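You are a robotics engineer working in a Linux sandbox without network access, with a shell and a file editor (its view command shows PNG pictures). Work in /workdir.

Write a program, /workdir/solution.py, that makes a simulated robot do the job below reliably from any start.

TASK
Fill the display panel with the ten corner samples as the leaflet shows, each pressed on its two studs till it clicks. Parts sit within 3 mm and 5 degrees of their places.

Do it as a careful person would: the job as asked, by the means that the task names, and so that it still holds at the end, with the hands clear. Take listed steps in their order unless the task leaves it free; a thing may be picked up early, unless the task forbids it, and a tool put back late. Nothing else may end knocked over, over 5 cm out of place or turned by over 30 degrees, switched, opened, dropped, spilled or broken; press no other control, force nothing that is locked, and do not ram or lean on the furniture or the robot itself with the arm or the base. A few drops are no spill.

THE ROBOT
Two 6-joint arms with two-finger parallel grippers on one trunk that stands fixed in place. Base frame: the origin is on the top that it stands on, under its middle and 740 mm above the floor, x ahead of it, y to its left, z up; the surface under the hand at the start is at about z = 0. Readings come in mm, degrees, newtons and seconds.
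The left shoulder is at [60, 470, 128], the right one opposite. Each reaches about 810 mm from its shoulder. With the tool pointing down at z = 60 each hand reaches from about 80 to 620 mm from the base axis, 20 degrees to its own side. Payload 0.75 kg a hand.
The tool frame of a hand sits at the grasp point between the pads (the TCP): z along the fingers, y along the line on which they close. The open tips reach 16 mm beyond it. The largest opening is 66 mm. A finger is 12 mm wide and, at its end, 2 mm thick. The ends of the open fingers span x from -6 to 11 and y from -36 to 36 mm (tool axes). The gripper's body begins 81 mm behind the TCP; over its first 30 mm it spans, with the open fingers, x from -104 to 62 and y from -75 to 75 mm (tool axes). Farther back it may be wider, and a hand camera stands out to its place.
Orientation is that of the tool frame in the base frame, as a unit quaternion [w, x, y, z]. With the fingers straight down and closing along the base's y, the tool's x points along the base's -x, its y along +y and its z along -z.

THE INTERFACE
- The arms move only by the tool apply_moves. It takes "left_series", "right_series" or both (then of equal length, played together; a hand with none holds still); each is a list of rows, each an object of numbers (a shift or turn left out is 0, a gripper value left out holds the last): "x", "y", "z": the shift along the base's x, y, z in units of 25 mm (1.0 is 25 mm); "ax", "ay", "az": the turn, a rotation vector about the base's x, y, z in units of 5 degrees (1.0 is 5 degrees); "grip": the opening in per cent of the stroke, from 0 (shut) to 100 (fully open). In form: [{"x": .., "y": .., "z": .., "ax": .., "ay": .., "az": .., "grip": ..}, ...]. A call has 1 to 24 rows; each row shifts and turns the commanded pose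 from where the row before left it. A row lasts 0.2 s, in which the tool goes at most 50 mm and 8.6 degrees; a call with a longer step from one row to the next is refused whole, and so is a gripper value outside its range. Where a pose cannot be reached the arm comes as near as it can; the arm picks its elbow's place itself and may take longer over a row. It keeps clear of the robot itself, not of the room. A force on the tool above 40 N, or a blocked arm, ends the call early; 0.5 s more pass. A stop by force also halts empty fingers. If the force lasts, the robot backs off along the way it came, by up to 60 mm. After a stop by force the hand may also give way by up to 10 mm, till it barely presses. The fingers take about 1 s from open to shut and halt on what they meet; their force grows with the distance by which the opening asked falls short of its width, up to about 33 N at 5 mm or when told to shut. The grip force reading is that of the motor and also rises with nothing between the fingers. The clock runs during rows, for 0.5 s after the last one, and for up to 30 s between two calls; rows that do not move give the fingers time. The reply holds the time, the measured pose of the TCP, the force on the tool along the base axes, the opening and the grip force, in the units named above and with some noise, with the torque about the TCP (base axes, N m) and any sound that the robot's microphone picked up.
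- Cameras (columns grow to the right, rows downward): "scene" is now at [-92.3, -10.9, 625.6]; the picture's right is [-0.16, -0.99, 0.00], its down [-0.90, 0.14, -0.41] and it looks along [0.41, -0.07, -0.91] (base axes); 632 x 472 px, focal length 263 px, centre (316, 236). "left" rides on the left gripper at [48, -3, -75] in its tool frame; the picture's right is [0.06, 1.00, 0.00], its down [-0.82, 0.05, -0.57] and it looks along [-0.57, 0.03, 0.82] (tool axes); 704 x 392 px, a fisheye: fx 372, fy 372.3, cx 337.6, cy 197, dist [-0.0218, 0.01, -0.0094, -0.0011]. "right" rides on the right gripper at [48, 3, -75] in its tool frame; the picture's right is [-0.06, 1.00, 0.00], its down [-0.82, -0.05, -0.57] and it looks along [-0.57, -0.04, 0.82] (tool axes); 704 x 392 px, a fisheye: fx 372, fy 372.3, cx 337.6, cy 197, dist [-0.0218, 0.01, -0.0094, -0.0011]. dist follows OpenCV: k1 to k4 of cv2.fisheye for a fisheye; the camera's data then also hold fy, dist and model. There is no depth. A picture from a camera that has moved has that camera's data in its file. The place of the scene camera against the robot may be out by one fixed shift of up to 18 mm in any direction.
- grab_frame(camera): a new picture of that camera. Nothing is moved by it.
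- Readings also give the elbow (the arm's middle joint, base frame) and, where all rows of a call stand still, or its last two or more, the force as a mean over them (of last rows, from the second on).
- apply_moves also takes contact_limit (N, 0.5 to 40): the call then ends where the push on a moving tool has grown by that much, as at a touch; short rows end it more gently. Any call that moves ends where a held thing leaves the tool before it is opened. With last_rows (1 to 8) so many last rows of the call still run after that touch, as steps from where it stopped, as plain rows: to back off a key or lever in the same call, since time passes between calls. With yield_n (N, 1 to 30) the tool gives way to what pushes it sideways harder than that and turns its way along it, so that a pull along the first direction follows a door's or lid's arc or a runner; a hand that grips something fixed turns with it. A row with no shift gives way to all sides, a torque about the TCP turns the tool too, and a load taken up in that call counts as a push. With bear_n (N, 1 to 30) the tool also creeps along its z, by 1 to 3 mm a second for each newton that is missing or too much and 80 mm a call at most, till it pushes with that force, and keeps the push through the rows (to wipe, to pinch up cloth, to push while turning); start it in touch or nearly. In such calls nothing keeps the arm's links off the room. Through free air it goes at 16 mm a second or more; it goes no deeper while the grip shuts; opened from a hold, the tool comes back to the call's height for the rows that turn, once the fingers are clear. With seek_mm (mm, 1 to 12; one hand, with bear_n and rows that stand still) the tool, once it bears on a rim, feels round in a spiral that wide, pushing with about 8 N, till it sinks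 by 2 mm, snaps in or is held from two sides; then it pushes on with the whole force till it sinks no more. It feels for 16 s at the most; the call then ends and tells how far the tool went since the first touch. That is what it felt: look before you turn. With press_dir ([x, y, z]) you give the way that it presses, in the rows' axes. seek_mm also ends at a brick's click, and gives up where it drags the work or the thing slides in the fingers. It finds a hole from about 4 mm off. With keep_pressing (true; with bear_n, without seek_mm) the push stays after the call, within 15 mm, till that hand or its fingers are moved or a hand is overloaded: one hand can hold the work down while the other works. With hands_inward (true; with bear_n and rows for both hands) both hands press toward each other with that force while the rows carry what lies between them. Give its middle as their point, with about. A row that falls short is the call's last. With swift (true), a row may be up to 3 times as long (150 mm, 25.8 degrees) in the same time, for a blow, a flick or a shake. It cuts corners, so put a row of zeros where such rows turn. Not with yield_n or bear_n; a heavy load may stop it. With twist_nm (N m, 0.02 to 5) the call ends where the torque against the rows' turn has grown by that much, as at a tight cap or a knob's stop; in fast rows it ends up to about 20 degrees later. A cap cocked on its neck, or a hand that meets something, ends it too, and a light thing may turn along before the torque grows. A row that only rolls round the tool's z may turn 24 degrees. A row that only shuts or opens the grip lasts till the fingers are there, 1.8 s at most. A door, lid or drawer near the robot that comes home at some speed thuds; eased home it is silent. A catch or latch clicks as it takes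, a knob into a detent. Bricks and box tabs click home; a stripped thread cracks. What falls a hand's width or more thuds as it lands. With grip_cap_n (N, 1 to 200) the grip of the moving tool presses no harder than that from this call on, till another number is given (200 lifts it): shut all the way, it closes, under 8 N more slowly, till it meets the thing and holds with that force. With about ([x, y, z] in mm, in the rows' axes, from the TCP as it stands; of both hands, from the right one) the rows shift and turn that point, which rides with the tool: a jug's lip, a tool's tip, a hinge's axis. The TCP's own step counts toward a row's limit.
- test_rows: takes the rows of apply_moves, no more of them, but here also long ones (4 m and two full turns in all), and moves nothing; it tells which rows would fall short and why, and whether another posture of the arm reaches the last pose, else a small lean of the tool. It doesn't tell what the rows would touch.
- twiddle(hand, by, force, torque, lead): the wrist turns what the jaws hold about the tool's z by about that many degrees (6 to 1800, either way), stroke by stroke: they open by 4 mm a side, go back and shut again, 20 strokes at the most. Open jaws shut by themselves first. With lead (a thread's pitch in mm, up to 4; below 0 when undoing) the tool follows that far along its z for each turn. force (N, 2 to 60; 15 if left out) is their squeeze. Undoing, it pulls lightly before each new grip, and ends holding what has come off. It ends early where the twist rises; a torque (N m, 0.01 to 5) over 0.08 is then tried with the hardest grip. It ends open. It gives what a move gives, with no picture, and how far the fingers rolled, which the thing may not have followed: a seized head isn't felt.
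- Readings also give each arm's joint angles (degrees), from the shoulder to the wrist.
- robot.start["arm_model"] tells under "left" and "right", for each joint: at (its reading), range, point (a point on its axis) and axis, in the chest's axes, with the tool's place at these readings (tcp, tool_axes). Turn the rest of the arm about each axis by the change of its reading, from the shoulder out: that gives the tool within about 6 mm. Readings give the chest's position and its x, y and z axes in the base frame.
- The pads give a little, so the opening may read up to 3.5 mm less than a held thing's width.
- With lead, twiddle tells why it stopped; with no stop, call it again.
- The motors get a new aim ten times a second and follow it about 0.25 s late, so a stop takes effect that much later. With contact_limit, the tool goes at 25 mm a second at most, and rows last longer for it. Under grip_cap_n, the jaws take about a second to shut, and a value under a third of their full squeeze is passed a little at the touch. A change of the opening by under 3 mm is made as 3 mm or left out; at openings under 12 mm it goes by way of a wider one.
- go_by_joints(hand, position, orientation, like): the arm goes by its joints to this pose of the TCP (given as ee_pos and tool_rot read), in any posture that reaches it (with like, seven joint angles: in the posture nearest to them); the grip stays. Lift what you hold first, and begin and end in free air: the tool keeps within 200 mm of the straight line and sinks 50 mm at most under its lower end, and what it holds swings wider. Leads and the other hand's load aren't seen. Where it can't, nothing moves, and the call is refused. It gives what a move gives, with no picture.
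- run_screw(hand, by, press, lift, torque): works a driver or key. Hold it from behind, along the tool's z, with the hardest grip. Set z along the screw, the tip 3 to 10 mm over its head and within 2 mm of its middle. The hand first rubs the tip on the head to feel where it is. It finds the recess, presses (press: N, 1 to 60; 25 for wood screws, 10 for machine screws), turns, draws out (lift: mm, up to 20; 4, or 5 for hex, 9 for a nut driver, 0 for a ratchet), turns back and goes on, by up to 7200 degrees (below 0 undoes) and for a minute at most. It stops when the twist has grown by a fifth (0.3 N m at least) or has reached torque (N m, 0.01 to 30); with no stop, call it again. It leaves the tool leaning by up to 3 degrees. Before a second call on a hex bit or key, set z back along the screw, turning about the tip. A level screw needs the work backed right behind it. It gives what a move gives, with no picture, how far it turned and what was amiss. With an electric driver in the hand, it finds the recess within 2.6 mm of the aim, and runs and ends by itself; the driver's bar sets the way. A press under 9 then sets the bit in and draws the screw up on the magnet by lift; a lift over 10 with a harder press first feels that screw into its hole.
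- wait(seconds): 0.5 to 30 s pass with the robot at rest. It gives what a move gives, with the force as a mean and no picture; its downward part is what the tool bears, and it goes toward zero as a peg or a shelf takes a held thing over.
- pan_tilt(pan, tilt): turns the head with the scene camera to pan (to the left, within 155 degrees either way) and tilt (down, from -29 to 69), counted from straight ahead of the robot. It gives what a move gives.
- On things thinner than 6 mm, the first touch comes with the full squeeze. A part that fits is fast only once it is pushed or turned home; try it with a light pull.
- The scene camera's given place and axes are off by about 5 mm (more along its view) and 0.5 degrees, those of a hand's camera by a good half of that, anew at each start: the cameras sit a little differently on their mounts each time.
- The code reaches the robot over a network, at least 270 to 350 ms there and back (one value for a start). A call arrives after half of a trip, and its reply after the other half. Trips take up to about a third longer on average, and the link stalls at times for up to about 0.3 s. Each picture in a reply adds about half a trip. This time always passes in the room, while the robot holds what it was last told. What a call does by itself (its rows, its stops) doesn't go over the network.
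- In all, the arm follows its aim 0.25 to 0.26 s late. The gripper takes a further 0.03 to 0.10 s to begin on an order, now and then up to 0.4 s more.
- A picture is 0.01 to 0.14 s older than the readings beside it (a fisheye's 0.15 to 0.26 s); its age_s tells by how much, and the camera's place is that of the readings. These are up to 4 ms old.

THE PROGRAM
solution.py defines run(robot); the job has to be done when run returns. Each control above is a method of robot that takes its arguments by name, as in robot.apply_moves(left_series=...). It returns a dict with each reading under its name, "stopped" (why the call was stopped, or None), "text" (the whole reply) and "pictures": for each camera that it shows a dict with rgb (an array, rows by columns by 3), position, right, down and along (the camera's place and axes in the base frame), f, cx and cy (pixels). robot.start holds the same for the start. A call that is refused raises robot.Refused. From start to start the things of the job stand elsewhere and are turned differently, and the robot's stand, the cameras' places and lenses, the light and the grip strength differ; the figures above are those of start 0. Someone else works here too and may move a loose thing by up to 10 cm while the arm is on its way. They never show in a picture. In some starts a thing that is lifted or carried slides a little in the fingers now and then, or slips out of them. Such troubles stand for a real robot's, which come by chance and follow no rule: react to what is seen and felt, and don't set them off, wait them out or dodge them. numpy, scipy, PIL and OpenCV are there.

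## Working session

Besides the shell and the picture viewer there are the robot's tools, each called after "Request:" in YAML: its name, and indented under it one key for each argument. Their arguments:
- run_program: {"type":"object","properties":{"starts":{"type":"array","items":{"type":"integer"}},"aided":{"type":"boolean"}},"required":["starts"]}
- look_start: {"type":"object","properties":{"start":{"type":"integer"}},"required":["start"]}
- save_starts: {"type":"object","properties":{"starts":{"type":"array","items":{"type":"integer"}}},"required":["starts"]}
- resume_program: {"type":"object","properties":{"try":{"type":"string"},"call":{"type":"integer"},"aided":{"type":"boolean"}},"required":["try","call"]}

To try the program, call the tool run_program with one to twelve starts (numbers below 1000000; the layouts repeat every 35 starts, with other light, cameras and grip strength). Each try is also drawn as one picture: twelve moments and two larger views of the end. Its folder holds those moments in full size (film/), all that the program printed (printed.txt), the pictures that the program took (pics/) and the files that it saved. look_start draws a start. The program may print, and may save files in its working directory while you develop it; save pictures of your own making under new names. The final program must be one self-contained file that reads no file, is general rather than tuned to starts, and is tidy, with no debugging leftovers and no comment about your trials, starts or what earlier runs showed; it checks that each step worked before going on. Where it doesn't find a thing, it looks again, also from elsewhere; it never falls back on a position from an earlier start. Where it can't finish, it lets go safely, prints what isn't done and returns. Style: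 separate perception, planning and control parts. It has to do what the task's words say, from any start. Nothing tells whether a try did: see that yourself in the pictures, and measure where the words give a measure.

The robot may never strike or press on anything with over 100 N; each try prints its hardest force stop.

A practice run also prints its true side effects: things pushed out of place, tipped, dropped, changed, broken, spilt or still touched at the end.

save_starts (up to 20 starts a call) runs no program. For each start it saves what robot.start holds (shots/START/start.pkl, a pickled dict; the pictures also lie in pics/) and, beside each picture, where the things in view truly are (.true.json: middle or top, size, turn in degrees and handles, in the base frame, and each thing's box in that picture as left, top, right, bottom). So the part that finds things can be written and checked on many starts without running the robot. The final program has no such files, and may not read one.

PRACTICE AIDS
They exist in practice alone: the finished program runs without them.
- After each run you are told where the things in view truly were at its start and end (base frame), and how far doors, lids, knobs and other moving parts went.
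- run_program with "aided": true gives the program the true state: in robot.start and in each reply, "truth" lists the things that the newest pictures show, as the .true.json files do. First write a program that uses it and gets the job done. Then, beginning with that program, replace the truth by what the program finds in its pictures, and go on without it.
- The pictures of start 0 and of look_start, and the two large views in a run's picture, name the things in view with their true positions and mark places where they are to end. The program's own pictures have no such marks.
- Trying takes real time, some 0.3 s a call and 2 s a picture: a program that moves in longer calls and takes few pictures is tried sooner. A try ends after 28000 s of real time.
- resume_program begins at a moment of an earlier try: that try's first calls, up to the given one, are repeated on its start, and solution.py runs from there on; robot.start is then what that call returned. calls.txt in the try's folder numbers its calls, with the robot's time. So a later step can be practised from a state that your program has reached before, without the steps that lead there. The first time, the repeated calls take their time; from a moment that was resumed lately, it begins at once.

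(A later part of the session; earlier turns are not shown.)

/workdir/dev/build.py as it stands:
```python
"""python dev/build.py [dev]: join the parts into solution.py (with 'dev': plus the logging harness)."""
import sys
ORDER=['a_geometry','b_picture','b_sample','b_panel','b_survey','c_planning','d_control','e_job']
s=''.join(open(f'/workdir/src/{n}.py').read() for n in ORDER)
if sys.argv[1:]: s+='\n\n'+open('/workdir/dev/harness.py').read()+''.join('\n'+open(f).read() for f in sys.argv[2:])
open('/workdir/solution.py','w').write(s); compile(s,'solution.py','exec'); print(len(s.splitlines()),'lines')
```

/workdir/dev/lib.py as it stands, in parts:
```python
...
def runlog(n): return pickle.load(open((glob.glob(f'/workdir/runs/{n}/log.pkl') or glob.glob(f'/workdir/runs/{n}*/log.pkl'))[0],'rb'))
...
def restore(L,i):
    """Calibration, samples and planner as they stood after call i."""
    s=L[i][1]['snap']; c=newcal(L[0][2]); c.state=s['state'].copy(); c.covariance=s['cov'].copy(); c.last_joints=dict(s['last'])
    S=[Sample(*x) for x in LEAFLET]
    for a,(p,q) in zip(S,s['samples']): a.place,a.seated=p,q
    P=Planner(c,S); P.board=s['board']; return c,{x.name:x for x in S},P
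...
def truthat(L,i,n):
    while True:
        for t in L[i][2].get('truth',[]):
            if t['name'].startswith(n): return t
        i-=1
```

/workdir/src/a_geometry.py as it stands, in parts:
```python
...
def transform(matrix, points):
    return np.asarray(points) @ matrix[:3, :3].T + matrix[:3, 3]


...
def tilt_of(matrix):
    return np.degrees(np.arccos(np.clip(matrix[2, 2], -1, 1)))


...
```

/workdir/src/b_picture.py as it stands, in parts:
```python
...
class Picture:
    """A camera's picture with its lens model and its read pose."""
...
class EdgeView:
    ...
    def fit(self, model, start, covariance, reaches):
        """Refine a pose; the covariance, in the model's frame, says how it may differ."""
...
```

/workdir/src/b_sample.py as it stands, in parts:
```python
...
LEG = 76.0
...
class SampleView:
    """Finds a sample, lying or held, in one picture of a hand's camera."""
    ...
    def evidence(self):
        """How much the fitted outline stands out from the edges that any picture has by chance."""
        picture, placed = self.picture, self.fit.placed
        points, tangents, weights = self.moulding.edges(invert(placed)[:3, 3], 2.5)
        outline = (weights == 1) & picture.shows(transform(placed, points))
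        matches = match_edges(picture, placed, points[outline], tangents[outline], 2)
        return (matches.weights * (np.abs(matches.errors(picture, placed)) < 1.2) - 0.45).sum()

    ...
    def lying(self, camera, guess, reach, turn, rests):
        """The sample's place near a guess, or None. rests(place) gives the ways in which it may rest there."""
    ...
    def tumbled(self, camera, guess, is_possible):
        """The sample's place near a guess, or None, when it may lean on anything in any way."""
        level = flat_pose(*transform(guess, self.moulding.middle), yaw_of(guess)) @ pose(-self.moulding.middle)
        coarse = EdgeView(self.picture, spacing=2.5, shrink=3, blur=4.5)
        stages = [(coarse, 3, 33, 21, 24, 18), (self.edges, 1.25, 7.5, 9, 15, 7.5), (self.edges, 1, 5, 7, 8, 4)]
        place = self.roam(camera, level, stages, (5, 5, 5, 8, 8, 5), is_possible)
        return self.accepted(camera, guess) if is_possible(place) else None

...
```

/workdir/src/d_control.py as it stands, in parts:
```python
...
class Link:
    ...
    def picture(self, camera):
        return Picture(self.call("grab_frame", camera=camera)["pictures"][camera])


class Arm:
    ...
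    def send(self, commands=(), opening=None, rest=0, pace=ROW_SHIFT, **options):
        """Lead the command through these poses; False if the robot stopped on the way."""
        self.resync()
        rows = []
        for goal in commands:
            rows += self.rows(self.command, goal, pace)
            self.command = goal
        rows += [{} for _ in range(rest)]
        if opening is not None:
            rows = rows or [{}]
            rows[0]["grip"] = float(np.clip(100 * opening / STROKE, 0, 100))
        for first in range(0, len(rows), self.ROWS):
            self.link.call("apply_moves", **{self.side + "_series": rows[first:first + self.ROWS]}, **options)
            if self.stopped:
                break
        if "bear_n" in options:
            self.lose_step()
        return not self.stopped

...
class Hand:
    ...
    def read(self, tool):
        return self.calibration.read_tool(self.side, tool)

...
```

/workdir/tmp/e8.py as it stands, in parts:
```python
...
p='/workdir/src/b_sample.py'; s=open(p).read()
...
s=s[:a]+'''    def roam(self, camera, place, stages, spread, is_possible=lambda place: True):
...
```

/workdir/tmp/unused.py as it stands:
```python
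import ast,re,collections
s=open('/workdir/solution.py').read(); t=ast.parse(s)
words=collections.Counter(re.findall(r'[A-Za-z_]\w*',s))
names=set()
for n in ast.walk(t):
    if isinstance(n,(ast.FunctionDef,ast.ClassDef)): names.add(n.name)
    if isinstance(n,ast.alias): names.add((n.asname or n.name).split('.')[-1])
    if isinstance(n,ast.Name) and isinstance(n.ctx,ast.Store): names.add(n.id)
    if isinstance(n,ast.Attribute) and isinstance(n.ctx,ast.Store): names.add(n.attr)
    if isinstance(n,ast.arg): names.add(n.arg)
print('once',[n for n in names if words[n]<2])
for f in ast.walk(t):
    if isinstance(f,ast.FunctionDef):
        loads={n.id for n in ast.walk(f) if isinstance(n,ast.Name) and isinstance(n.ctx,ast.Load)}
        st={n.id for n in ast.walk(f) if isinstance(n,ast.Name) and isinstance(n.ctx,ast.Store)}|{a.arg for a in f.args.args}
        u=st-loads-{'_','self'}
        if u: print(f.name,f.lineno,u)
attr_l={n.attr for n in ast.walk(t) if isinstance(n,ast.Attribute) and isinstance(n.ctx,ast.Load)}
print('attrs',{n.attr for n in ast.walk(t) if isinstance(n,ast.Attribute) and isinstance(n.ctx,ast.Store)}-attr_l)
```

```bash
cd /workdir && cat > tmp/t_tl.py <<'EOF'
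exec(open('/workdir/dev/lib.py').read())
import re
out=[]
for run in sys.argv[2:]:
    txt=open(f'/workdir/runs/{run}/trace.txt').read()
    idx=sorted({int(m.group(1)) for m in re.finditer(r'^ *(\d+) +\d+   tumbled',txt,re.M)})
    if not idx: continue
    L=runlog(run)
    for i in idx:
        n,k,r=L[i]
        if k.get('kind')!='lying' or 'snap' not in k: continue
        side=list(r['pictures'])[0]; p=Picture(r['pictures'][side]); p.clear=k['clear'].astype(np.float32)
        c,S,P=restore(L,i); s=S[k['name']]; t=truthat(L,i,k['name']); s.upside_down=t['tilt']>90; m=s.moulding
        g=s.place
        if g is None or np.linalg.norm(transform(g,m.middle)[:2]-t['centre'][:2])>35: continue
        v=SampleView(p,m); res=[]
        for step in (0,1):
            q=v.lying(k['camera'],g,20,18,partial(P.rests,s)) if step==0 else v.tumbled(k['camera'],g,partial(P.is_above_ground,s))
            pl=k['camera']@v.fit.placed
            cen=transform(pl,(LEG/4+m.width/4,LEG/4+m.width/4,m.height/2))
            res.append((q is not None,round(v.fit.support,2),round(v.evidence(),1),np.round(cen-t['centre'],1),round(tilt_of(pl)-min(t['tilt'],180-t['tilt']),1)))
        out.append((run,i,k['name'],t['tilt'],res))
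        pickle.dump(out,open(sys.argv[1],'wb'))
EOF
(OMP_NUM_THREADS=1 timeout 570 python tmp/t_tl.py tmp/tl0.pkl $(ls runs | grep ^034_) 033_start8 & OMP_NUM_THREADS=1 timeout 570 python tmp/t_tl.py tmp/tl1.pkl $(ls runs | grep ^030_); wait); python - <<'EOF'
import pickle,numpy as np
O=pickle.load(open('/workdir/tmp/tl0.pkl','rb'))+pickle.load(open('/workdir/tmp/tl1.pkl','rb'))
print(len(O))
for run,i,n,tilt,(a,b) in sorted(O,key=lambda o:o[4][1][2]-o[4][0][2]):
    if np.abs(a[3]-b[3]).max()>1.5 or abs(a[4]-b[4])>2: print(run[2:].replace('_start','.'),i,n,tilt,'|',int(a[0]),a[1],a[2],a[3].round().astype(int),round(a[4]),'|',int(b[0]),b[1],b[2],b[3].round().astype(int),round(b[4]))
EOF
```

```text
88
4.9 200 red 24 | 1 0.88 49.0 [-3 -3 -7] -6 | 1 0.96 43.3 [-3 -2  1] 0
0.24 215 black 25 | 1 0.87 38.6 [ 1 -4  0] 5 | 1 0.87 34.8 [ 2 -6 -2] 6
4.6 194 black 37 | 0 0.49 -12.1 [22 10 -6] -5 | 1 0.53 -12.4 [22  8 -7] -4
0.20 173 black 0 | 1 0.86 57.8 [ 0 -5  0] 0 | 1 0.87 63.8 [ 0 -5  0] 2
0.24 100 gold 0 | 1 0.72 30.1 [  6  -4 -13] 0 | 1 0.94 36.9 [ 0 -4  1] 1
4.6 196 black 37 | 1 0.51 -16.8 [22 12 -6] 2 | 0 0.53 -7.2 [24 15  2] 22
4.15 41 blue 26 | 1 0.67 5.0 [  3 -13   1] -4 | 1 0.87 18.2 [-27  39  22] -1
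0.20 42 blue 0 | 1 0.54 5.9 [-11   0   2] 12 | 1 0.97 75.9 [-6 -1  0] 0
```

```bash
cd /workdir && awk 'length>120 {print FILENAME": "FNR}' src/*.py; python tmp/unused.py; python dev/build.py && python -m py_compile solution.py && tail -n 8 solution.py && rm -rf keep/src_035 && cp -r src keep/src_035
```

```text
once ['__getattr__', '__add__']
edges 386 {'eye'}
edges 404 {'spacing', 'eye'}
edges 736 {'spacing', 'eye'}
attrs {'told'}
2226 lines
            self.persist("Withdrawing", self.withdraw, self.get_clear)


def run(robot):
    job = Job(robot)
    job.do()
    missing = [sample.name for sample in job.samples if not sample.seated]
    print(f"Not on the panel: {', '.join(missing)}." if missing else "All ten samples have clicked onto the panel.")
```

Request:
run_program:
  starts: [1027,1028,1029,1030,1031,1032,1033,1034,1035,1036,1037,1038]

```text
start 1027: the program ran to its end; ended at 669 s after 349 calls; force stops 0; side effects: none; picture: runs/035_start1027/film.png
truly, at the start (base frame, mm): gold corner sample middle [517.0, 344.0, 19.0], turned 42.0 degrees; black corner sample middle [464.0, 210.0, 18.0], turned -89.0 degrees; red corner sample middle [358.0, -240.0, 18.0], turned -77.0 degrees; white corner sample middle [358.0, 210.0, 18.0], turned -91.0 degrees; green corner sample middle [254.0, -240.0, 18.0], turned -92.0 degrees; blue corner sample middle [215.0, -434.0, 19.0], turned -55.0 degrees; silver corner sample middle [507.0, -393.0, 18.0], turned 75.0 degrees; brown corner sample middle [252.0, 210.0, 19.0], turned -94.0 degrees; pink corner sample middle [213.0, 377.0, 18.0], turned -98.0 degrees; orange corner sample middle [463.0, -240.0, 18.0], turned -76.0 degrees; display panel middle [357.0, -15.0,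 20.0], turned -90.0 degrees; sample job board middle [357.0, -15.0, 5.0], turned -90.0 degrees; leaflet middle [642.0, -4.0, 133.0], turned -90.0 degrees; yellow shirt middle [424.0, 509.0, 36.0], its own corners (two of the hem, then the upper outer ends) [[319.0, 494.0, 6.0], [407.0, 469.0, 6.0], [493.0, 448.0, 12.0], [353.0, 565.0, 5.0]], the middle of its top edge [525.0, 559.0, 12.0], 21% lying open; shirt tray middle [422.0, 505.0, 45.0], turned -90.0 degrees
truly, at the end (base frame, mm): gold corner sample middle [449.0, 50.0, 35.0], turned -90.0 degrees; black corner sample middle [401.0, 50.0, 34.0], turned -90.0 degrees; red corner sample middle [350.0, 50.0, 34.0], turned -90.0 degrees; white corner sample middle [300.0, 49.0, 34.0], turned -90.0 degrees; green corner sample middle [250.0, 49.0, 34.0], turned -90.0 degrees; blue corner sample middle [450.0, -78.0, 35.0], turned -91.0 degrees; silver corner sample middle [401.0, -78.0, 34.0], turned -90.0 degrees; brown corner sample middle [350.0, -78.0, 35.0], turned -90.0 degrees; pink corner sample middle [301.0, -79.0, 34.0], turned -90.0 degrees; orange corner sample middle [250.0, -79.0, 34.0], turned -90.0 degrees; yellow shirt middle [424.0, 509.0, 36.0], its own corners (two of the hem, then the upper outer ends) [[319.0, 494.0, 6.0], [407.0, 469.0, 6.0], [493.0, 448.0, 12.0], [353.0, 565.0, 5.0]], the middle of its top edge [525.0, 559.0, 12.0], 21% lying open; shirt tray middle [422.0, 505.0, 45.0], turned -90.0 degrees
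The blue sample: no grasp reaches it.
The blue sample: no grasp reaches it.
All ten samples have clicked onto the panel.

start 1028: the program ran to its end; ended at 595 s after 316 calls; force stops 0; side effects: none; picture: runs/035_start1028/film.png
truly, at the start (base frame, mm): gold corner sample middle [519.0, 340.0, 19.0], turned -98.0 degrees; black corner sample middle [464.0, 210.0, 18.0], turned -89.0 degrees; red corner sample middle [358.0, -240.0, 18.0], turned -77.0 degrees; white corner sample middle [358.0, 210.0, 18.0], turned -91.0 degrees; green corner sample middle [254.0, -240.0, 18.0], turned -92.0 degrees; blue corner sample middle [251.0, -383.0, 19.0], turned 104.0 degrees; silver corner sample middle [426.0, -410.0, 18.0], turned 98.0 degrees; brown corner sample middle [155.0, 219.0, 14.0], turned 120.0 degrees; pink corner sample middle [289.0, 346.0, 18.0], turned -75.0 degrees; orange corner sample middle [463.0, -240.0, 18.0], turned -76.0 degrees; display panel middle [357.0, -15.0, 20.0], turned -90.0 degrees; sample job board middle [357.0, -15.0, 5.0], turned -90.0 degrees; leaflet middle [638.0, -12.0, 133.0], turned -90.0 degrees; yellow shirt middle [424.0, 509.0, 36.0], its own corners (two of the hem, then the upper outer ends) [[319.0, 494.0, 6.0], [407.0, 469.0, 6.0], [493.0, 448.0, 12.0], [353.0, 565.0, 5.0]], the middle of its top edge [525.0, 559.0, 12.0], 21% lying open; shirt tray middle [422.0, 505.0, 45.0], turned -90.0 degrees
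truly, at the end (base frame, mm): gold corner sample middle [448.0, 50.0, 35.0], turned -90.0 degrees; black corner sample middle [400.0, 50.0, 34.0], turned -90.0 degrees; red corner sample middle [349.0, 49.0, 34.0], turned -90.0 degrees; white corner sample middle [298.0, 49.0, 34.0], turned -90.0 degrees; green corner sample middle [249.0, 49.0, 34.0], turned -90.0 degrees; blue corner sample middle [449.0, -78.0, 35.0], turned -89.0 degrees; silver corner sample middle [400.0, -78.0, 34.0], turned -89.0 degrees; brown corner sample middle [348.0, -79.0, 35.0], turned -90.0 degrees; pink corner sample middle [300.0, -79.0, 34.0], turned -90.0 degrees; orange corner sample middle [249.0, -79.0, 34.0], turned -89.0 degrees; yellow shirt middle [424.0, 509.0, 36.0], its own corners (two of the hem, then the upper outer ends) [[319.0, 494.0, 6.0], [407.0, 469.0, 6.0], [493.0, 448.0, 12.0], [353.0, 565.0, 5.0]], the middle of its top edge [525.0, 559.0, 12.0], 21% lying open; shirt tray middle [422.0, 505.0, 45.0], turned -90.0 degrees; display panel middle [356.0, -15.0, 20.0], turned -90.0 degrees
All ten samples have clicked onto the panel.

start 1029: the program ran to its end; ended at 870 s after 426 calls; force stops 1, the hardest at 46 N; side effects: none; picture: runs/035_start1029/film.png
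truly, at the start (base frame, mm): gold corner sample middle [423.0, 365.0, 19.0], turned 2.0 degrees; black corner sample middle [464.0, 210.0, 18.0], turned -89.0 degrees; red corner sample middle [358.0, -240.0, 18.0], turned -77.0 degrees; white corner sample middle [358.0, 210.0, 18.0], turned -91.0 degrees; green corner sample middle [254.0, -240.0, 18.0], turned -92.0 degrees; blue corner sample middle [308.0, -430.0, 19.0], turned 95.0 degrees; silver corner sample middle [482.0, -406.0, 18.0], turned 3.0 degrees; brown corner sample middle [252.0, 210.0, 19.0], turned -94.0 degrees; pink corner sample middle [205.0, 403.0, 18.0], turned -21.0 degrees; orange corner sample middle [463.0, -240.0, 18.0], turned -76.0 degrees; display panel middle [357.0, -15.0, 20.0], turned -90.0 degrees; sample job board middle [357.0, -15.0, 5.0], turned -90.0 degrees; leaflet middle [647.0, -1.0, 133.0], turned -90.0 degrees
truly, at the end (base frame, mm): gold corner sample middle [447.0, 55.0, 35.0], turned -93.0 degrees; black corner sample middle [399.0, 56.0, 34.0], turned -92.0 degrees; red corner sample middle [348.0, 58.0, 34.0], turned -92.0 degrees; white corner sample middle [297.0, 59.0, 34.0], turned -92.0 degrees; green corner sample middle [248.0, 60.0, 34.0], turned -92.0 degrees; blue corner sample middle [444.0, -73.0, 35.0], turned -91.0 degrees; silver corner sample middle [395.0, -72.0, 34.0], turned -92.0 degrees; brown corner sample middle [343.0, -70.0, 35.0], turned -91.0 degrees; pink corner sample middle [295.0, -69.0, 34.0], turned -91.0 degrees; orange corner sample middle [244.0, -67.0, 34.0], turned -91.0 degrees; yellow shirt middle [424.0, 509.0, 36.0], its own corners (two of the hem, then the upper outer ends) [[319.0, 494.0, 6.0], [407.0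, 469.0, 6.0], [493.0, 448.0, 12.0], [353.0, 565.0, 5.0]], the middle of its top edge [525.0, 559.0, 12.0], 21% lying open; shirt tray middle [422.0, 505.0, 45.0], turned -90.0 degrees; sample job board middle [357.0, -14.0, 5.0], turned -90.0 degrees; display panel middle [353.0, -7.0, 20.0], turned -92.0 degrees
The pink sample: it has swung in the fingers.
The pink sample: it has swung in the fingers.
The pink sample: it isn't seen in the fingers.
All ten samples have clicked onto the panel.

start 1030: the program ran to its end; ended at 590 s after 327 calls; force stops 0; side effects: none; picture: runs/035_start1030/film.png
truly, at the start (base frame, mm): gold corner sample middle [486.0, 312.0, 19.0], turned -176.0 degrees; black corner sample middle [464.0, 160.0, 18.0], turned -89.0 degrees; red corner sample middle [358.0, -290.0, 18.0], turned -77.0 degrees; white corner sample middle [358.0, 160.0, 18.0], turned -91.0 degrees; green corner sample middle [253.0, -290.0, 18.0], turned -92.0 degrees; blue corner sample middle [274.0, -501.0, 17.0], turned -165.0 degrees; silver corner sample middle [464.0, -500.0, 17.0], turned 50.0 degrees; brown corner sample middle [203.0, 145.0, 19.0], turned 21.0 degrees; pink corner sample middle [252.0, 310.0, 18.0], turned -178.0 degrees; orange corner sample middle [463.0, -290.0, 18.0], turned -76.0 degrees; display panel middle [357.0, -65.0, 20.0], turned -90.0 degrees; sample job board middle [357.0, -65.0, 5.0], turned -90.0 degrees; leaflet middle [647.0, -51.0, 133.0], turned -90.0 degrees
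truly, at the end (base frame, mm): gold corner sample middle [449.0, -1.0, 35.0], turned -90.0 degrees; black corner sample middle [401.0, -1.0, 34.0], turned -90.0 degrees; red corner sample middle [350.0, -1.0, 34.0], turned -90.0 degrees; white corner sample middle [299.0, -1.0, 34.0], turned -90.0 degrees; green corner sample middle [250.0, -1.0, 34.0], turned -90.0 degrees; blue corner sample middle [450.0, -129.0, 35.0], turned -90.0 degrees; silver corner sample middle [400.0, -129.0, 34.0], turned -90.0 degrees; brown corner sample middle [349.0, -129.0, 35.0], turned -90.0 degrees; pink corner sample middle [301.0, -129.0, 34.0], turned -89.0 degrees; orange corner sample middle [250.0, -129.0, 34.0], turned -90.0 degrees; yellow shirt middle [424.0, 459.0, 36.0], its own corners (two of the hem, then the upper outer ends) [[319.0, 444.0, 6.0], [408.0, 419.0, 6.0], [493.0, 398.0, 12.0], [353.0, 515.0, 5.0]], the middle of its top edge [526.0, 509.0, 12.0], 21% lying open; shirt tray middle [422.0, 455.0, 45.0], turned -90.0 degrees; display panel middle [357.0, -65.0, 20.0], turned -90.0 degrees; sample job board middle [357.0, -65.0, 5.0], turned -90.0 degrees
The brown sample: the right hand was stopped: stopped in row 12 (right hand): the held thing left the tool; the commanded pose is now the measured one.
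The orange sample: it has gone from under the hand.
All ten samples have clicked onto the panel.

start 1031: the program ran to its end; ended at 515 s after 284 calls; force stops 0; side effects: none; picture: runs/035_start1031/film.png
truly, at the start (base frame, mm): gold corner sample middle [382.0, 355.0, 19.0], turned -177.0 degrees; black corner sample middle [464.0, 210.0, 18.0], turned -89.0 degrees; red corner sample middle [358.0, -240.0, 18.0], turned -77.0 degrees; white corner sample middle [358.0, 210.0, 18.0], turned -91.0 degrees; green corner sample middle [161.0, -243.0, 13.0], turned 118.0 degrees; blue corner sample middle [222.0, -410.0, 19.0], turned -31.0 degrees; silver corner sample middle [485.0, -406.0, 18.0], turned -63.0 degrees; brown corner sample middle [234.0, 199.0, 19.0], turned -47.0 degrees; pink corner sample middle [189.0, 355.0, 17.0], turned 16.0 degrees; orange corner sample middle [472.0, -265.0, 18.0], turned 80.0 degrees; display panel middle [357.0, -15.0, 20.0], turned -90.0 degrees; sample job board middle [357.0, -15.0, 5.0], turned -90.0 degrees; leaflet middle [647.0, -1.0, 133.0], turned -90.0 degrees
truly, at the end (base frame, mm): gold corner sample middle [449.0, 50.0, 35.0], turned -90.0 degrees; black corner sample middle [401.0, 50.0, 34.0], turned -90.0 degrees; red corner sample middle [350.0, 50.0, 34.0], turned -90.0 degrees; white corner sample middle [299.0, 50.0, 34.0], turned -90.0 degrees; green corner sample middle [250.0, 51.0, 34.0], turned -90.0 degrees; blue corner sample middle [449.0, -78.0, 35.0], turned -91.0 degrees; silver corner sample middle [400.0, -78.0, 34.0], turned -90.0 degrees; brown corner sample middle [348.0, -78.0, 35.0], turned -90.0 degrees; pink corner sample middle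 [300.0, -78.0, 34.0], turned -90.0 degrees; orange corner sample middle [249.0, -77.0, 34.0], turned -90.0 degrees; yellow shirt middle [424.0, 509.0, 36.0], its own corners (two of the hem, then the upper outer ends) [[319.0, 494.0, 6.0], [408.0, 469.0, 6.0], [493.0, 448.0, 12.0], [353.0, 565.0, 5.0]], the middle of its top edge [525.0, 559.0, 12.0], 21% lying open; shirt tray middle [422.0, 505.0, 45.0], turned -90.0 degrees; display panel middle [356.0, -14.0, 20.0], turned -90.0 degrees
All ten samples have clicked onto the panel.

start 1032: the program ran to its end; ended at 587 s after 310 calls; force stops 0; side effects: none; picture: runs/035_start1032/film.png
truly, at the start (base frame, mm): gold corner sample middle [507.0, 332.0, 19.0], turned 169.0 degrees; black corner sample middle [464.0, 210.0, 18.0], turned -89.0 degrees; red corner sample middle [358.0, -240.0, 18.0], turned -77.0 degrees; white corner sample middle [349.0, 268.0, 18.0], turned 89.0 degrees; green corner sample middle [245.0, -216.0, 18.0], turned 89.0 degrees; blue corner sample middle [252.0, -438.0, 19.0], turned -165.0 degrees; silver corner sample middle [482.0, -446.0, 17.0], turned -105.0 degrees; brown corner sample middle [225.0, 207.0, 19.0], turned 48.0 degrees; pink corner sample middle [212.0, 349.0, 18.0], turned -109.0 degrees; orange corner sample middle [463.0, -240.0, 18.0], turned -76.0 degrees; display panel middle [357.0, -15.0, 20.0], turned -90.0 degrees; sample job board middle [357.0, -15.0, 5.0], turned -90.0 degrees; leaflet middle [647.0, -23.0, 133.0], turned -90.0 degrees; yellow shirt middle [424.0, 509.0, 36.0], its own corners (two of the hem, then the upper outer ends) [[319.0, 494.0, 6.0], [407.0, 469.0, 6.0], [493.0, 448.0, 12.0], [353.0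, 565.0, 5.0]], the middle of its top edge [525.0, 559.0, 12.0], 21% lying open; shirt tray middle [422.0, 505.0, 45.0], turned -90.0 degrees
truly, at the end (base frame, mm): gold corner sample middle [448.0, 49.0, 35.0], turned -90.0 degrees; black corner sample middle [400.0, 49.0, 34.0], turned -90.0 degrees; red corner sample middle [349.0, 49.0, 34.0], turned -90.0 degrees; white corner sample middle [299.0, 48.0, 34.0], turned -90.0 degrees; green corner sample middle [249.0, 48.0, 34.0], turned -90.0 degrees; blue corner sample middle [450.0, -79.0, 35.0], turned -90.0 degrees; silver corner sample middle [400.0, -79.0, 34.0], turned -90.0 degrees; brown corner sample middle [349.0, -79.0, 35.0], turned -90.0 degrees; pink corner sample middle [301.0, -80.0, 34.0], turned -89.0 degrees; orange corner sample middle [250.0, -80.0, 34.0], turned -90.0 degrees; yellow shirt middle [424.0, 509.0, 36.0], its own corners (two of the hem, then the upper outer ends) [[319.0, 494.0, 6.0], [407.0, 469.0, 6.0], [493.0, 448.0, 12.0], [353.0, 565.0, 5.0]], the middle of its top edge [525.0, 559.0, 12.0], 21% lying open; shirt tray middle [422.0, 505.0, 45.0], turned -90.0 degrees; display panel middle [356.0, -15.0, 20.0], turned -90.0 degrees; sample job board middle [357.0, -15.0, 5.0], turned -90.0 degrees
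All ten samples have clicked onto the panel.

start 1033: the program ran to its end; ended at 527 s after 305 calls; force stops 0; side effects: none; picture: runs/035_start1033/film.png
truly, at the start (base frame, mm): gold corner sample middle [446.0, 338.0, 19.0], turned -147.0 degrees; black corner sample middle [464.0, 210.0, 18.0], turned -89.0 degrees; red corner sample middle [358.0, -240.0, 18.0], turned -77.0 degrees; white corner sample middle [358.0, 210.0, 18.0], turned -91.0 degrees; green corner sample middle [254.0, -240.0, 18.0], turned -92.0 degrees; blue corner sample middle [235.0, -447.0, 18.0], turned -78.0 degrees; silver corner sample middle [458.0, -408.0, 18.0], turned -130.0 degrees; brown corner sample middle [252.0, 210.0, 19.0], turned -94.0 degrees; pink corner sample middle [239.0, 349.0, 18.0], turned -59.0 degrees; orange corner sample middle [463.0, -240.0, 18.0], turned -76.0 degrees; display panel middle [357.0, -15.0, 20.0], turned -90.0 degrees; sample job board middle [357.0, -15.0, 5.0], turned -90.0 degrees; leaflet middle [639.0, 6.0, 133.0], turned -90.0 degrees
truly, at the end (base frame, mm): gold corner sample middle [449.0, 49.0, 35.0], turned -90.0 degrees; black corner sample middle [400.0, 49.0, 34.0], turned -90.0 degrees; red corner sample middle [350.0, 49.0, 34.0], turned -90.0 degrees; white corner sample middle [299.0, 49.0, 34.0], turned -90.0 degrees; green corner sample middle [250.0, 49.0, 34.0], turned -90.0 degrees; blue corner sample middle [449.0, -79.0, 35.0], turned -90.0 degrees; silver corner sample middle [400.0, -79.0, 34.0], turned -91.0 degrees; brown corner sample middle [348.0, -79.0, 35.0], turned -90.0 degrees; pink corner sample middle [300.0, -79.0, 34.0], turned -90.0 degrees; orange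 corner sample middle [249.0, -79.0, 34.0], turned -90.0 degrees; yellow shirt middle [424.0, 509.0, 36.0], its own corners (two of the hem, then the upper outer ends) [[319.0, 494.0, 6.0], [407.0, 469.0, 6.0], [493.0, 448.0, 12.0], [353.0, 565.0, 5.0]], the middle of its top edge [525.0, 559.0, 12.0], 21% lying open; shirt tray middle [422.0, 505.0, 45.0], turned -90.0 degrees; display panel middle [356.0, -15.0, 20.0], turned -90.0 degrees; sample job board middle [357.0, -15.0, 5.0], turned -90.0 degrees
All ten samples have clicked onto the panel.

start 1034: the program ran to its end; ended at 524 s after 311 calls; force stops 0; side effects: none; picture: runs/035_start1034/film.png
truly, at the start (base frame, mm): gold corner sample middle [429.0, 330.0, 19.0], turned -158.0 degrees; black corner sample middle [464.0, 210.0, 18.0], turned -89.0 degrees; red corner sample middle [358.0, -240.0, 18.0], turned -77.0 degrees; white corner sample middle [358.0, 210.0, 18.0], turned -91.0 degrees; green corner sample middle [207.0, -237.0, 18.0], turned -19.0 degrees; blue corner sample middle [219.0, -438.0, 19.0], turned -68.0 degrees; silver corner sample middle [445.0, -410.0, 18.0], turned -27.0 degrees; brown corner sample middle [80.0, 137.0, 10.0], turned -146.0 degrees; pink corner sample middle [247.0, 324.0, 18.0], turned -91.0 degrees; orange corner sample middle [506.0, -289.0, 18.0], turned -174.0 degrees; display panel middle [357.0, -15.0, 20.0], turned -90.0 degrees; sample job board middle [357.0, -15.0, 5.0], turned -90.0 degrees; leaflet middle [641.0, -13.0, 133.0], turned -90.0 degrees; yellow shirt middle [424.0, 509.0, 36.0], its own corners (two of the hem, then the upper outer ends) [[319.0, 494.0, 6.0], [407.0, 469.0, 6.0], [493.0, 448.0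, 12.0], [353.0, 565.0, 5.0]], the middle of its top edge [525.0, 559.0, 12.0], 21% lying open; shirt tray middle [422.0, 505.0, 45.0], turned -90.0 degrees
truly, at the end (base frame, mm): gold corner sample middle [449.0, 49.0, 35.0], turned -90.0 degrees; black corner sample middle [401.0, 49.0, 34.0], turned -90.0 degrees; red corner sample middle [350.0, 49.0, 34.0], turned -90.0 degrees; white corner sample middle [300.0, 49.0, 34.0], turned -90.0 degrees; green corner sample middle [250.0, 49.0, 34.0], turned -90.0 degrees; blue corner sample middle [450.0, -79.0, 35.0], turned -90.0 degrees; silver corner sample middle [401.0, -79.0, 34.0], turned -90.0 degrees; brown corner sample middle [349.0, -79.0, 35.0], turned -90.0 degrees; pink corner sample middle [301.0, -79.0, 34.0], turned -90.0 degrees; orange corner sample middle [250.0, -79.0, 34.0], turned -90.0 degrees; yellow shirt middle [424.0, 509.0, 36.0], its own corners (two of the hem, then the upper outer ends) [[319.0, 494.0, 6.0], [407.0, 469.0, 6.0], [493.0, 448.0, 12.0], [353.0, 565.0, 5.0]], the middle of its top edge [525.0, 559.0, 12.0], 21% lying open; shirt tray middle [422.0, 505.0, 45.0], turned -90.0 degrees; display panel middle [357.0, -15.0, 20.0], turned -90.0 degrees
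All ten samples have clicked onto the panel.

start 1035: the program ran to its end; ended at 521 s after 303 calls; force stops 0; side effects: none; picture: runs/035_start1035/film.png
truly, at the start (base frame, mm): gold corner sample middle [461.0, 354.0, 19.0], turned 22.0 degrees; black corner sample middle [464.0, 210.0, 18.0], turned -89.0 degrees; red corner sample middle [358.0, -240.0, 18.0], turned -77.0 degrees; white corner sample middle [358.0, 210.0, 18.0], turned -91.0 degrees; green corner sample middle [253.0, -240.0, 18.0], turned -92.0 degrees; blue corner sample middle [226.0, -379.0, 19.0], turned -7.0 degrees; silver corner sample middle [398.0, -431.0, 18.0], turned 117.0 degrees; brown corner sample middle [221.0, 192.0, 19.0], turned -81.0 degrees; pink corner sample middle [216.0, 315.0, 18.0], turned 171.0 degrees; orange corner sample middle [463.0, -240.0, 18.0], turned -76.0 degrees; display panel middle [357.0, -15.0, 20.0], turned -90.0 degrees; sample job board middle [357.0, -15.0, 5.0], turned -90.0 degrees; leaflet middle [647.0, -12.0, 133.0], turned -90.0 degrees
truly, at the end (base frame, mm): gold corner sample middle [449.0, 48.0, 35.0], turned -90.0 degrees; black corner sample middle [401.0, 48.0, 34.0], turned -90.0 degrees; red corner sample middle [350.0, 48.0, 34.0], turned -90.0 degrees; white corner sample middle [299.0, 48.0, 34.0], turned -90.0 degrees; green corner sample middle [250.0, 48.0, 34.0], turned -90.0 degrees; blue corner sample middle [450.0, -80.0, 35.0], turned -90.0 degrees; silver corner sample middle [400.0, -80.0, 34.0], turned -90.0 degrees; brown corner sample middle [349.0, -80.0, 35.0], turned -90.0 degrees; pink corner sample middle [301.0, -80.0, 34.0], turned -90.0 degrees; orange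 corner sample middle [250.0, -80.0, 34.0], turned -90.0 degrees; yellow shirt middle [424.0, 509.0, 36.0], its own corners (two of the hem, then the upper outer ends) [[319.0, 494.0, 6.0], [408.0, 469.0, 6.0], [493.0, 448.0, 12.0], [353.0, 565.0, 5.0]], the middle of its top edge [525.0, 559.0, 12.0], 21% lying open; shirt tray middle [422.0, 505.0, 45.0], turned -90.0 degrees; display panel middle [357.0, -16.0, 20.0], turned -90.0 degrees; sample job board middle [357.0, -15.0, 5.0], turned -90.0 degrees
The blue sample: it has gone from under the hand.
The blue sample: it has gone from under the hand.
All ten samples have clicked onto the panel.

start 1036: the program ran to its end; ended at 561 s after 315 calls; force stops 0; side effects: none; picture: runs/035_start1036/film.png
truly, at the start (base frame, mm): gold corner sample middle [417.0, 345.0, 19.0], turned -78.0 degrees; black corner sample middle [464.0, 210.0, 18.0], turned -89.0 degrees; red corner sample middle [358.0, -240.0, 18.0], turned -77.0 degrees; white corner sample middle [358.0, 210.0, 18.0], turned -91.0 degrees; green corner sample middle [253.0, -240.0, 18.0], turned -92.0 degrees; blue corner sample middle [228.0, -373.0, 19.0], turned 53.0 degrees; silver corner sample middle [419.0, -375.0, 18.0], turned -75.0 degrees; brown corner sample middle [186.0, 207.0, 18.0], turned 5.0 degrees; pink corner sample middle [236.0, 380.0, 18.0], turned 68.0 degrees; orange corner sample middle [538.0, -314.0, 14.0], turned -59.0 degrees; display panel middle [357.0, -15.0, 20.0], turned -90.0 degrees; sample job board middle [357.0, -15.0, 5.0], turned -90.0 degrees; leaflet middle [638.0, 20.0, 133.0], turned -91.0 degrees
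truly, at the end (base frame, mm): gold corner sample middle [449.0, 50.0, 35.0], turned -90.0 degrees; black corner sample middle [400.0, 50.0, 34.0], turned -90.0 degrees; red corner sample middle [350.0, 50.0, 34.0], turned -90.0 degrees; white corner sample middle [299.0, 50.0, 34.0], turned -90.0 degrees; green corner sample middle [250.0, 50.0, 34.0], turned -90.0 degrees; blue corner sample middle [449.0, -78.0, 35.0], turned -90.0 degrees; silver corner sample middle [400.0, -78.0, 34.0], turned -90.0 degrees; brown corner sample middle [348.0, -78.0, 35.0], turned -90.0 degrees; pink corner sample middle [300.0, -78.0, 34.0], turned -90.0 degrees; orange corner sample middle [249.0, -78.0, 34.0], turned -90.0 degrees; yellow shirt middle [424.0, 509.0, 36.0], its own corners (two of the hem, then the upper outer ends) [[319.0, 494.0, 6.0], [408.0, 469.0, 6.0], [493.0, 448.0, 12.0], [353.0, 565.0, 5.0]], the middle of its top edge [525.0, 559.0, 12.0], 21% lying open; shirt tray middle [422.0, 505.0, 45.0], turned -90.0 degrees; display panel middle [356.0, -14.0, 20.0], turned -90.0 degrees; sample job board middle [357.0, -15.0, 5.0], turned -90.0 degrees
The silver sample: it isn't where it was seen.
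All ten samples have clicked onto the panel.

start 1037: the program ran to its end; ended at 707 s after 369 calls; force stops 0; side effects: none; picture: runs/035_start1037/film.png
truly, at the start (base frame, mm): gold corner sample middle [401.0, 358.0, 19.0], turned -96.0 degrees; black corner sample middle [464.0, 210.0, 18.0], turned -89.0 degrees; red corner sample middle [358.0, -240.0, 18.0], turned -77.0 degrees; white corner sample middle [358.0, 210.0, 18.0], turned -91.0 degrees; green corner sample middle [254.0, -240.0, 18.0], turned -92.0 degrees; blue corner sample middle [296.0, -453.0, 17.0], turned -25.0 degrees; silver corner sample middle [499.0, -383.0, 18.0], turned -17.0 degrees; brown corner sample middle [252.0, 210.0, 19.0], turned -94.0 degrees; pink corner sample middle [289.0, 346.0, 18.0], turned -75.0 degrees; orange corner sample middle [463.0, -240.0, 18.0], turned -76.0 degrees; display panel middle [357.0, -15.0, 20.0], turned -90.0 degrees; sample job board middle [357.0, -15.0, 5.0], turned -90.0 degrees; leaflet middle [647.0, -1.0, 133.0], turned -90.0 degrees
truly, at the end (base frame, mm): gold corner sample middle [449.0, 48.0, 35.0], turned -90.0 degrees; black corner sample middle [400.0, 49.0, 34.0], turned -90.0 degrees; red corner sample middle [350.0, 49.0, 34.0], turned -91.0 degrees; white corner sample middle [299.0, 49.0, 34.0], turned -90.0 degrees; green corner sample middle [250.0, 49.0, 34.0], turned -90.0 degrees; blue corner sample middle [449.0, -80.0, 35.0], turned -90.0 degrees; silver corner sample middle [399.0, -79.0, 34.0], turned -90.0 degrees; brown corner sample middle [348.0, -79.0, 35.0], turned -90.0 degrees; pink corner sample middle [300.0, -79.0, 34.0], turned -90.0 degrees; orange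 corner sample middle [249.0, -79.0, 34.0], turned -90.0 degrees; yellow shirt middle [424.0, 509.0, 36.0], its own corners (two of the hem, then the upper outer ends) [[319.0, 494.0, 6.0], [407.0, 469.0, 6.0], [493.0, 448.0, 12.0], [353.0, 565.0, 5.0]], the middle of its top edge [525.0, 559.0, 12.0], 21% lying open; shirt tray middle [422.0, 505.0, 45.0], turned -90.0 degrees; display panel middle [356.0, -15.0, 20.0], turned -90.0 degrees
All ten samples have clicked onto the panel.

start 1038: the program ran to its end; ended at 680 s after 374 calls; force stops 0; side effects: none; picture: runs/035_start1038/film.png
truly, at the start (base frame, mm): gold corner sample middle [510.0, 337.0, 19.0], turned 16.0 degrees; black corner sample middle [464.0, 210.0, 18.0], turned -89.0 degrees; red corner sample middle [358.0, -240.0, 18.0], turned -77.0 degrees; white corner sample middle [358.0, 210.0, 18.0], turned -91.0 degrees; green corner sample middle [207.0, -223.0, 18.0], turned 89.0 degrees; blue corner sample middle [284.0, -433.0, 19.0], turned -41.0 degrees; silver corner sample middle [480.0, -366.0, 18.0], turned -24.0 degrees; brown corner sample middle [66.0, 137.0, 10.0], turned 74.0 degrees; pink corner sample middle [249.0, 346.0, 18.0], turned -92.0 degrees; orange corner sample middle [463.0, -240.0, 18.0], turned -76.0 degrees; display panel middle [357.0, -15.0, 20.0], turned -90.0 degrees; sample job board middle [357.0, -15.0, 5.0], turned -90.0 degrees; leaflet middle [651.0, 38.0, 133.0], turned -90.0 degrees; yellow shirt middle [424.0, 509.0, 36.0], its own corners (two of the hem, then the upper outer ends) [[319.0, 494.0, 6.0], [407.0, 469.0, 6.0], [493.0, 448.0, 12.0], [353.0, 565.0, 5.0]], the middle of its top edge [525.0, 559.0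, 12.0], 21% lying open; shirt tray middle [422.0, 505.0, 45.0], turned -90.0 degrees
truly, at the end (base frame, mm): gold corner sample middle [449.0, 50.0, 35.0], turned -90.0 degrees; black corner sample middle [401.0, 50.0, 34.0], turned -90.0 degrees; red corner sample middle [350.0, 50.0, 34.0], turned -90.0 degrees; white corner sample middle [299.0, 50.0, 34.0], turned -90.0 degrees; green corner sample middle [250.0, 50.0, 34.0], turned -90.0 degrees; blue corner sample middle [450.0, -78.0, 35.0], turned -90.0 degrees; silver corner sample middle [400.0, -78.0, 34.0], turned -90.0 degrees; brown corner sample middle [349.0, -78.0, 35.0], turned -90.0 degrees; pink corner sample middle [301.0, -78.0, 34.0], turned -90.0 degrees; orange corner sample middle [250.0, -78.0, 34.0], turned -90.0 degrees; yellow shirt middle [424.0, 509.0, 36.0], its own corners (two of the hem, then the upper outer ends) [[319.0, 494.0, 6.0], [407.0, 469.0, 6.0], [493.0, 448.0, 12.0], [353.0, 565.0, 5.0]], the middle of its top edge [525.0, 559.0, 12.0], 21% lying open; shirt tray middle [422.0, 505.0, 45.0], turned -90.0 degrees; display panel middle [357.0, -14.0, 20.0], turned -90.0 degrees
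The black sample: it has gone from under the hand.
The white sample: it has swung in the fingers.
The green sample: the right hand was stopped: stopped in row 4 (right hand): the held thing left the tool; the commanded pose is now the measured one.
All ten samples have clicked onto the panel.
```

View /workdir/runs/035_start1029/film.png

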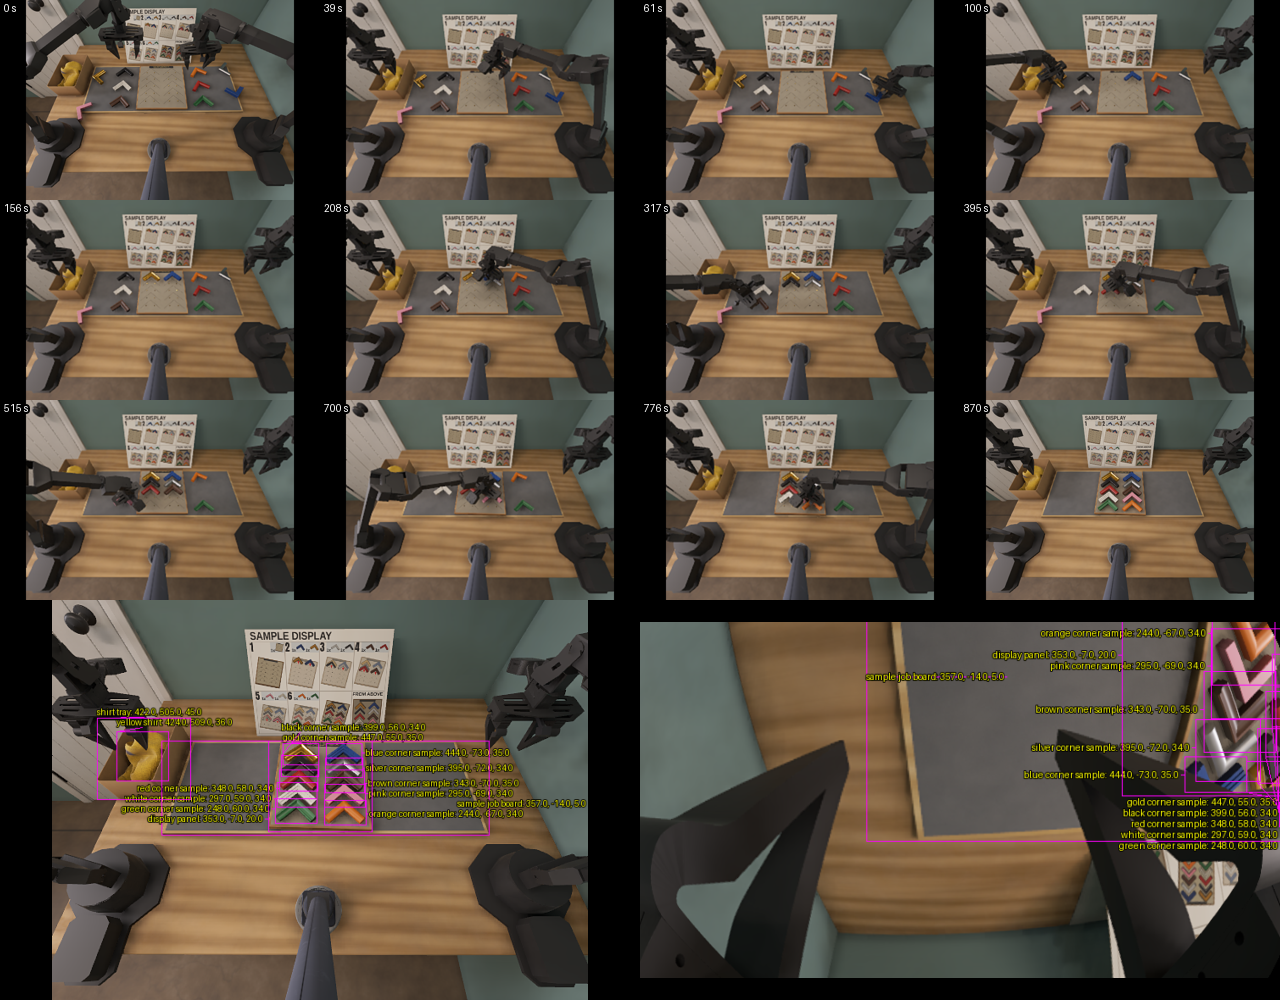

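```bash
cd /workdir && cat tmp/v9.py && grep -n -i -E "stop|force" runs/035_start1029/calls.txt | cut -c1-220 | head; sed -n '200,290p' runs/035_start1029/calls.txt | cut -c1-70 | paste - - - | column -t -s$'\t' | cut -c1-200
```

```text
# pictures of a run without log: run first last [camera]
import sys,glob,cv2,numpy as np
run,a,b=sys.argv[1],int(sys.argv[2]),int(sys.argv[3]); cam=sys.argv[4] if len(sys.argv)>4 else ''
fs=[f for f in sorted(glob.glob(f'/workdir/runs/{run}/pics/*.png')) if a<=int(f.split('/')[-1][:3])<=b and cam in f.split('/')[-1]]
print(len(fs),[f.split('/')[-1][:-4] for f in fs][:60])
ims=[]
for f in fs[:24]:
    im=cv2.resize(cv2.imread(f),(469,261),interpolation=cv2.INTER_AREA); cv2.putText(im,f.split('/')[-1][:-4],(4,16),0,.55,(0,255,255),1); ims.append(im)
while len(ims)%4: ims.append(ims[0]*0)
cv2.imwrite('/workdir/tmp/a.png',np.vstack([np.hstack(ims[i:i+4]) for i in range(0,len(ims),4)]))bash: column: command not found
```

```bash
cd /workdir && head -3 runs/035_start1029/calls.txt; sed -n '200,310p' runs/035_start1029/calls.txt | cut -c1-40 | sed 's/apply_moves/mv/; s/grab_frame/PIC/; s/  */ /g' | tr '\n' '|' | cut -c1-3000; echo; python tmp/v9.py 035_start1029 205 300 left
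```

```text
1 1.2 s pan_tilt
2 1.5 s grab_frame
3 3.6 s go_by_joints
200 395.1 s mv|201 395.4 s PIC|202 396.9 s go_by_joints|203 398.6 s mv|204 400.1 s mv|205 401.3 s mv|206 402.7 s mv|207 404.6 s mv|208 405.8 s mv|209 407.5 s mv|210 407.8 s PIC|211 414.2 s mv|212 417.4 s mv|213 417.8 s test_rows|214 418.8 s go_by_joints|215 422.2 s mv|216 422.6 s PIC|217 424.2 s mv|218 424.5 s PIC|219 426.8 s mv|220 428.2 s mv|221 429.7 s mv|222 430.0 s PIC|223 432.4 s mv|224 433.9 s mv|225 435.1 s mv|226 437.1 s mv|227 438.8 s mv|228 440.0 s mv|229 441.2 s mv|230 442.8 s mv|231 446.3 s mv|232 446.6 s PIC|233 448.7 s test_rows|234 453.9 s mv|235 454.3 s PIC|236 468.7 s mv|237 469.9 s mv|238 470.2 s PIC|239 472.6 s mv|240 474.1 s mv|241 475.5 s mv|242 475.8 s PIC|243 478.0 s mv|244 479.0 s go_by_joints|245 480.3 s mv|246 481.5 s mv|247 483.1 s mv|248 488.4 s mv|249 488.7 s PIC|250 490.8 s test_rows|251 494.4 s mv|252 494.7 s PIC|253 501.8 s mv|254 502.1 s PIC|255 504.4 s mv|256 505.8 s mv|257 507.2 s mv|258 507.6 s PIC|259 512.1 s mv|260 514.0 s mv|261 515.4 s mv|262 516.6 s mv|263 517.8 s mv|264 519.5 s mv|265 520.0 s test_rows|266 524.1 s mv|267 524.4 s PIC|268 538.3 s mv|269 539.5 s mv|270 540.0 s PIC|271 542.5 s mv|272 543.9 s mv|273 545.4 s mv|274 545.7 s PIC|275 549.4 s mv|276 549.7 s PIC|277 554.1 s mv|278 554.4 s PIC|279 559.9 s mv|280 561.7 s mv|281 563.5 s mv|282 565.0 s mv|283 566.2 s mv|284 567.8 s mv|285 569.0 s mv|286 570.2 s mv|287 575.1 s mv|288 575.5 s test_rows|289 576.5 s go_by_joints|290 581.1 s mv|291 581.5 s PIC|292 593.8 s mv|293 594.1 s PIC|294 618.0 s test_rows|295 622.7 s mv|296 623.1 s PIC|297 630.5 s mv|298 630.8 s PIC|299 633.3 s mv|300 634.6 s mv|301 635.8 s mv|302 637.2 s mv|303 637.6 s PIC|304 644.7 s mv|305 645.9 s mv|306 646.2 s PIC|307 652.1 s mv|308 654.6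 s mv|309 654.9 s PIC|310 656.7 s mv|

10 ['210_left', '251_left', '253_left', '257_left', '271_left', '274_left', '279_left', '289_left', '291_left', '295_left']
```

View /workdir/tmp/a.png

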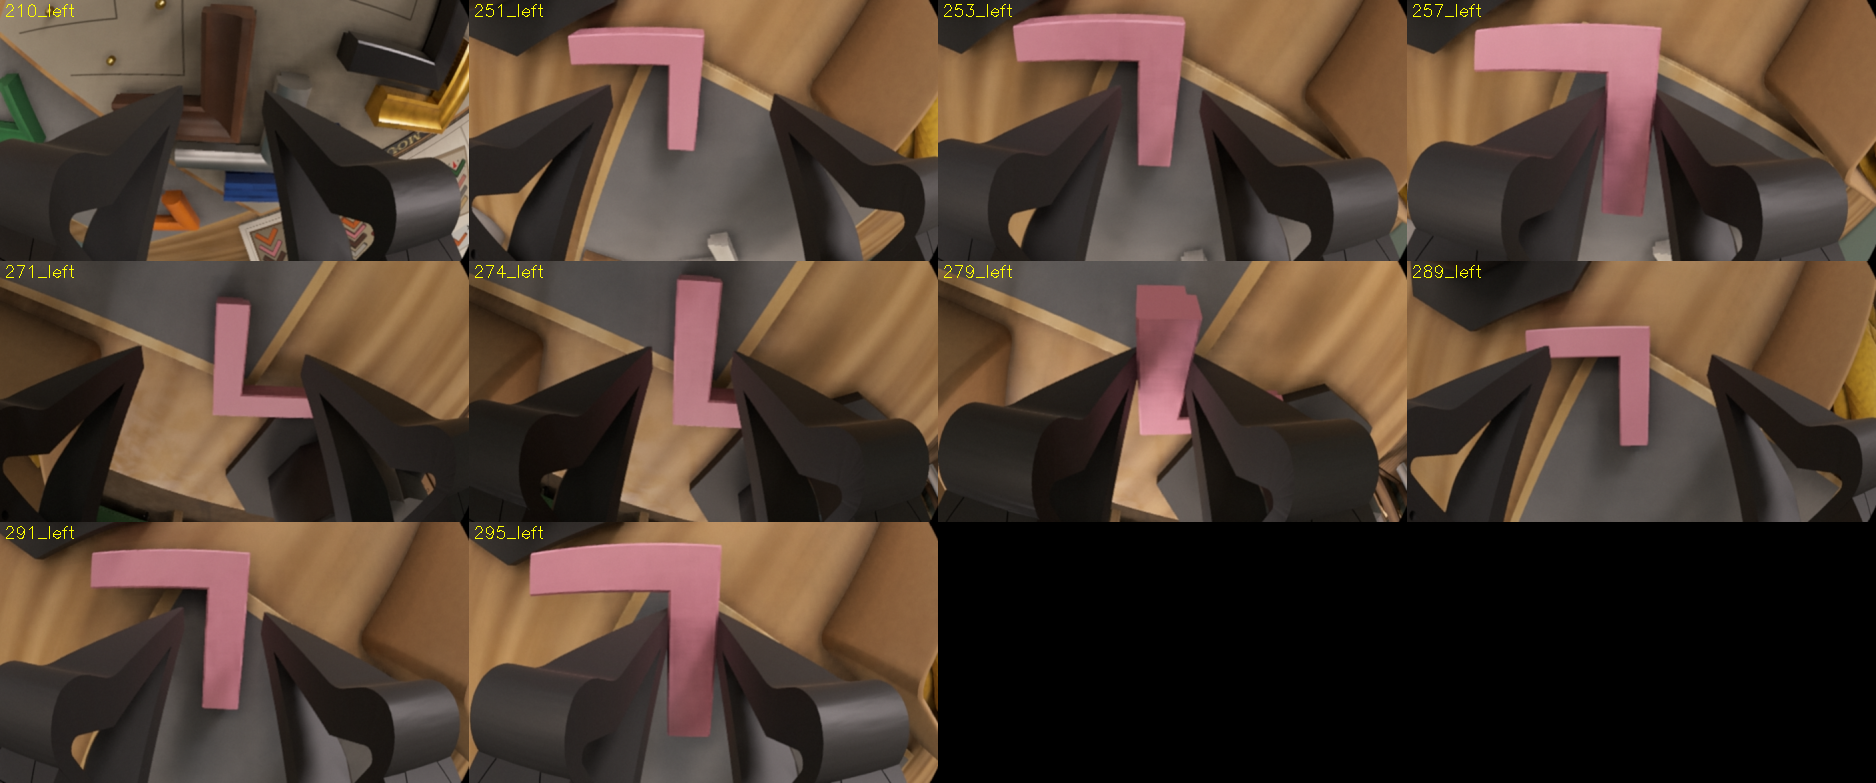

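```bash
cd /workdir && python tmp/v9.py 035_start1029 296 365
```

```text
15 ['305_left', '308_left', '313_left', '315_left', '317_scene', '330_right', '333_right', '336_right', '339_right', '344_right', '347_right', '350_left', '352_left', '359_left', '363_left']
```

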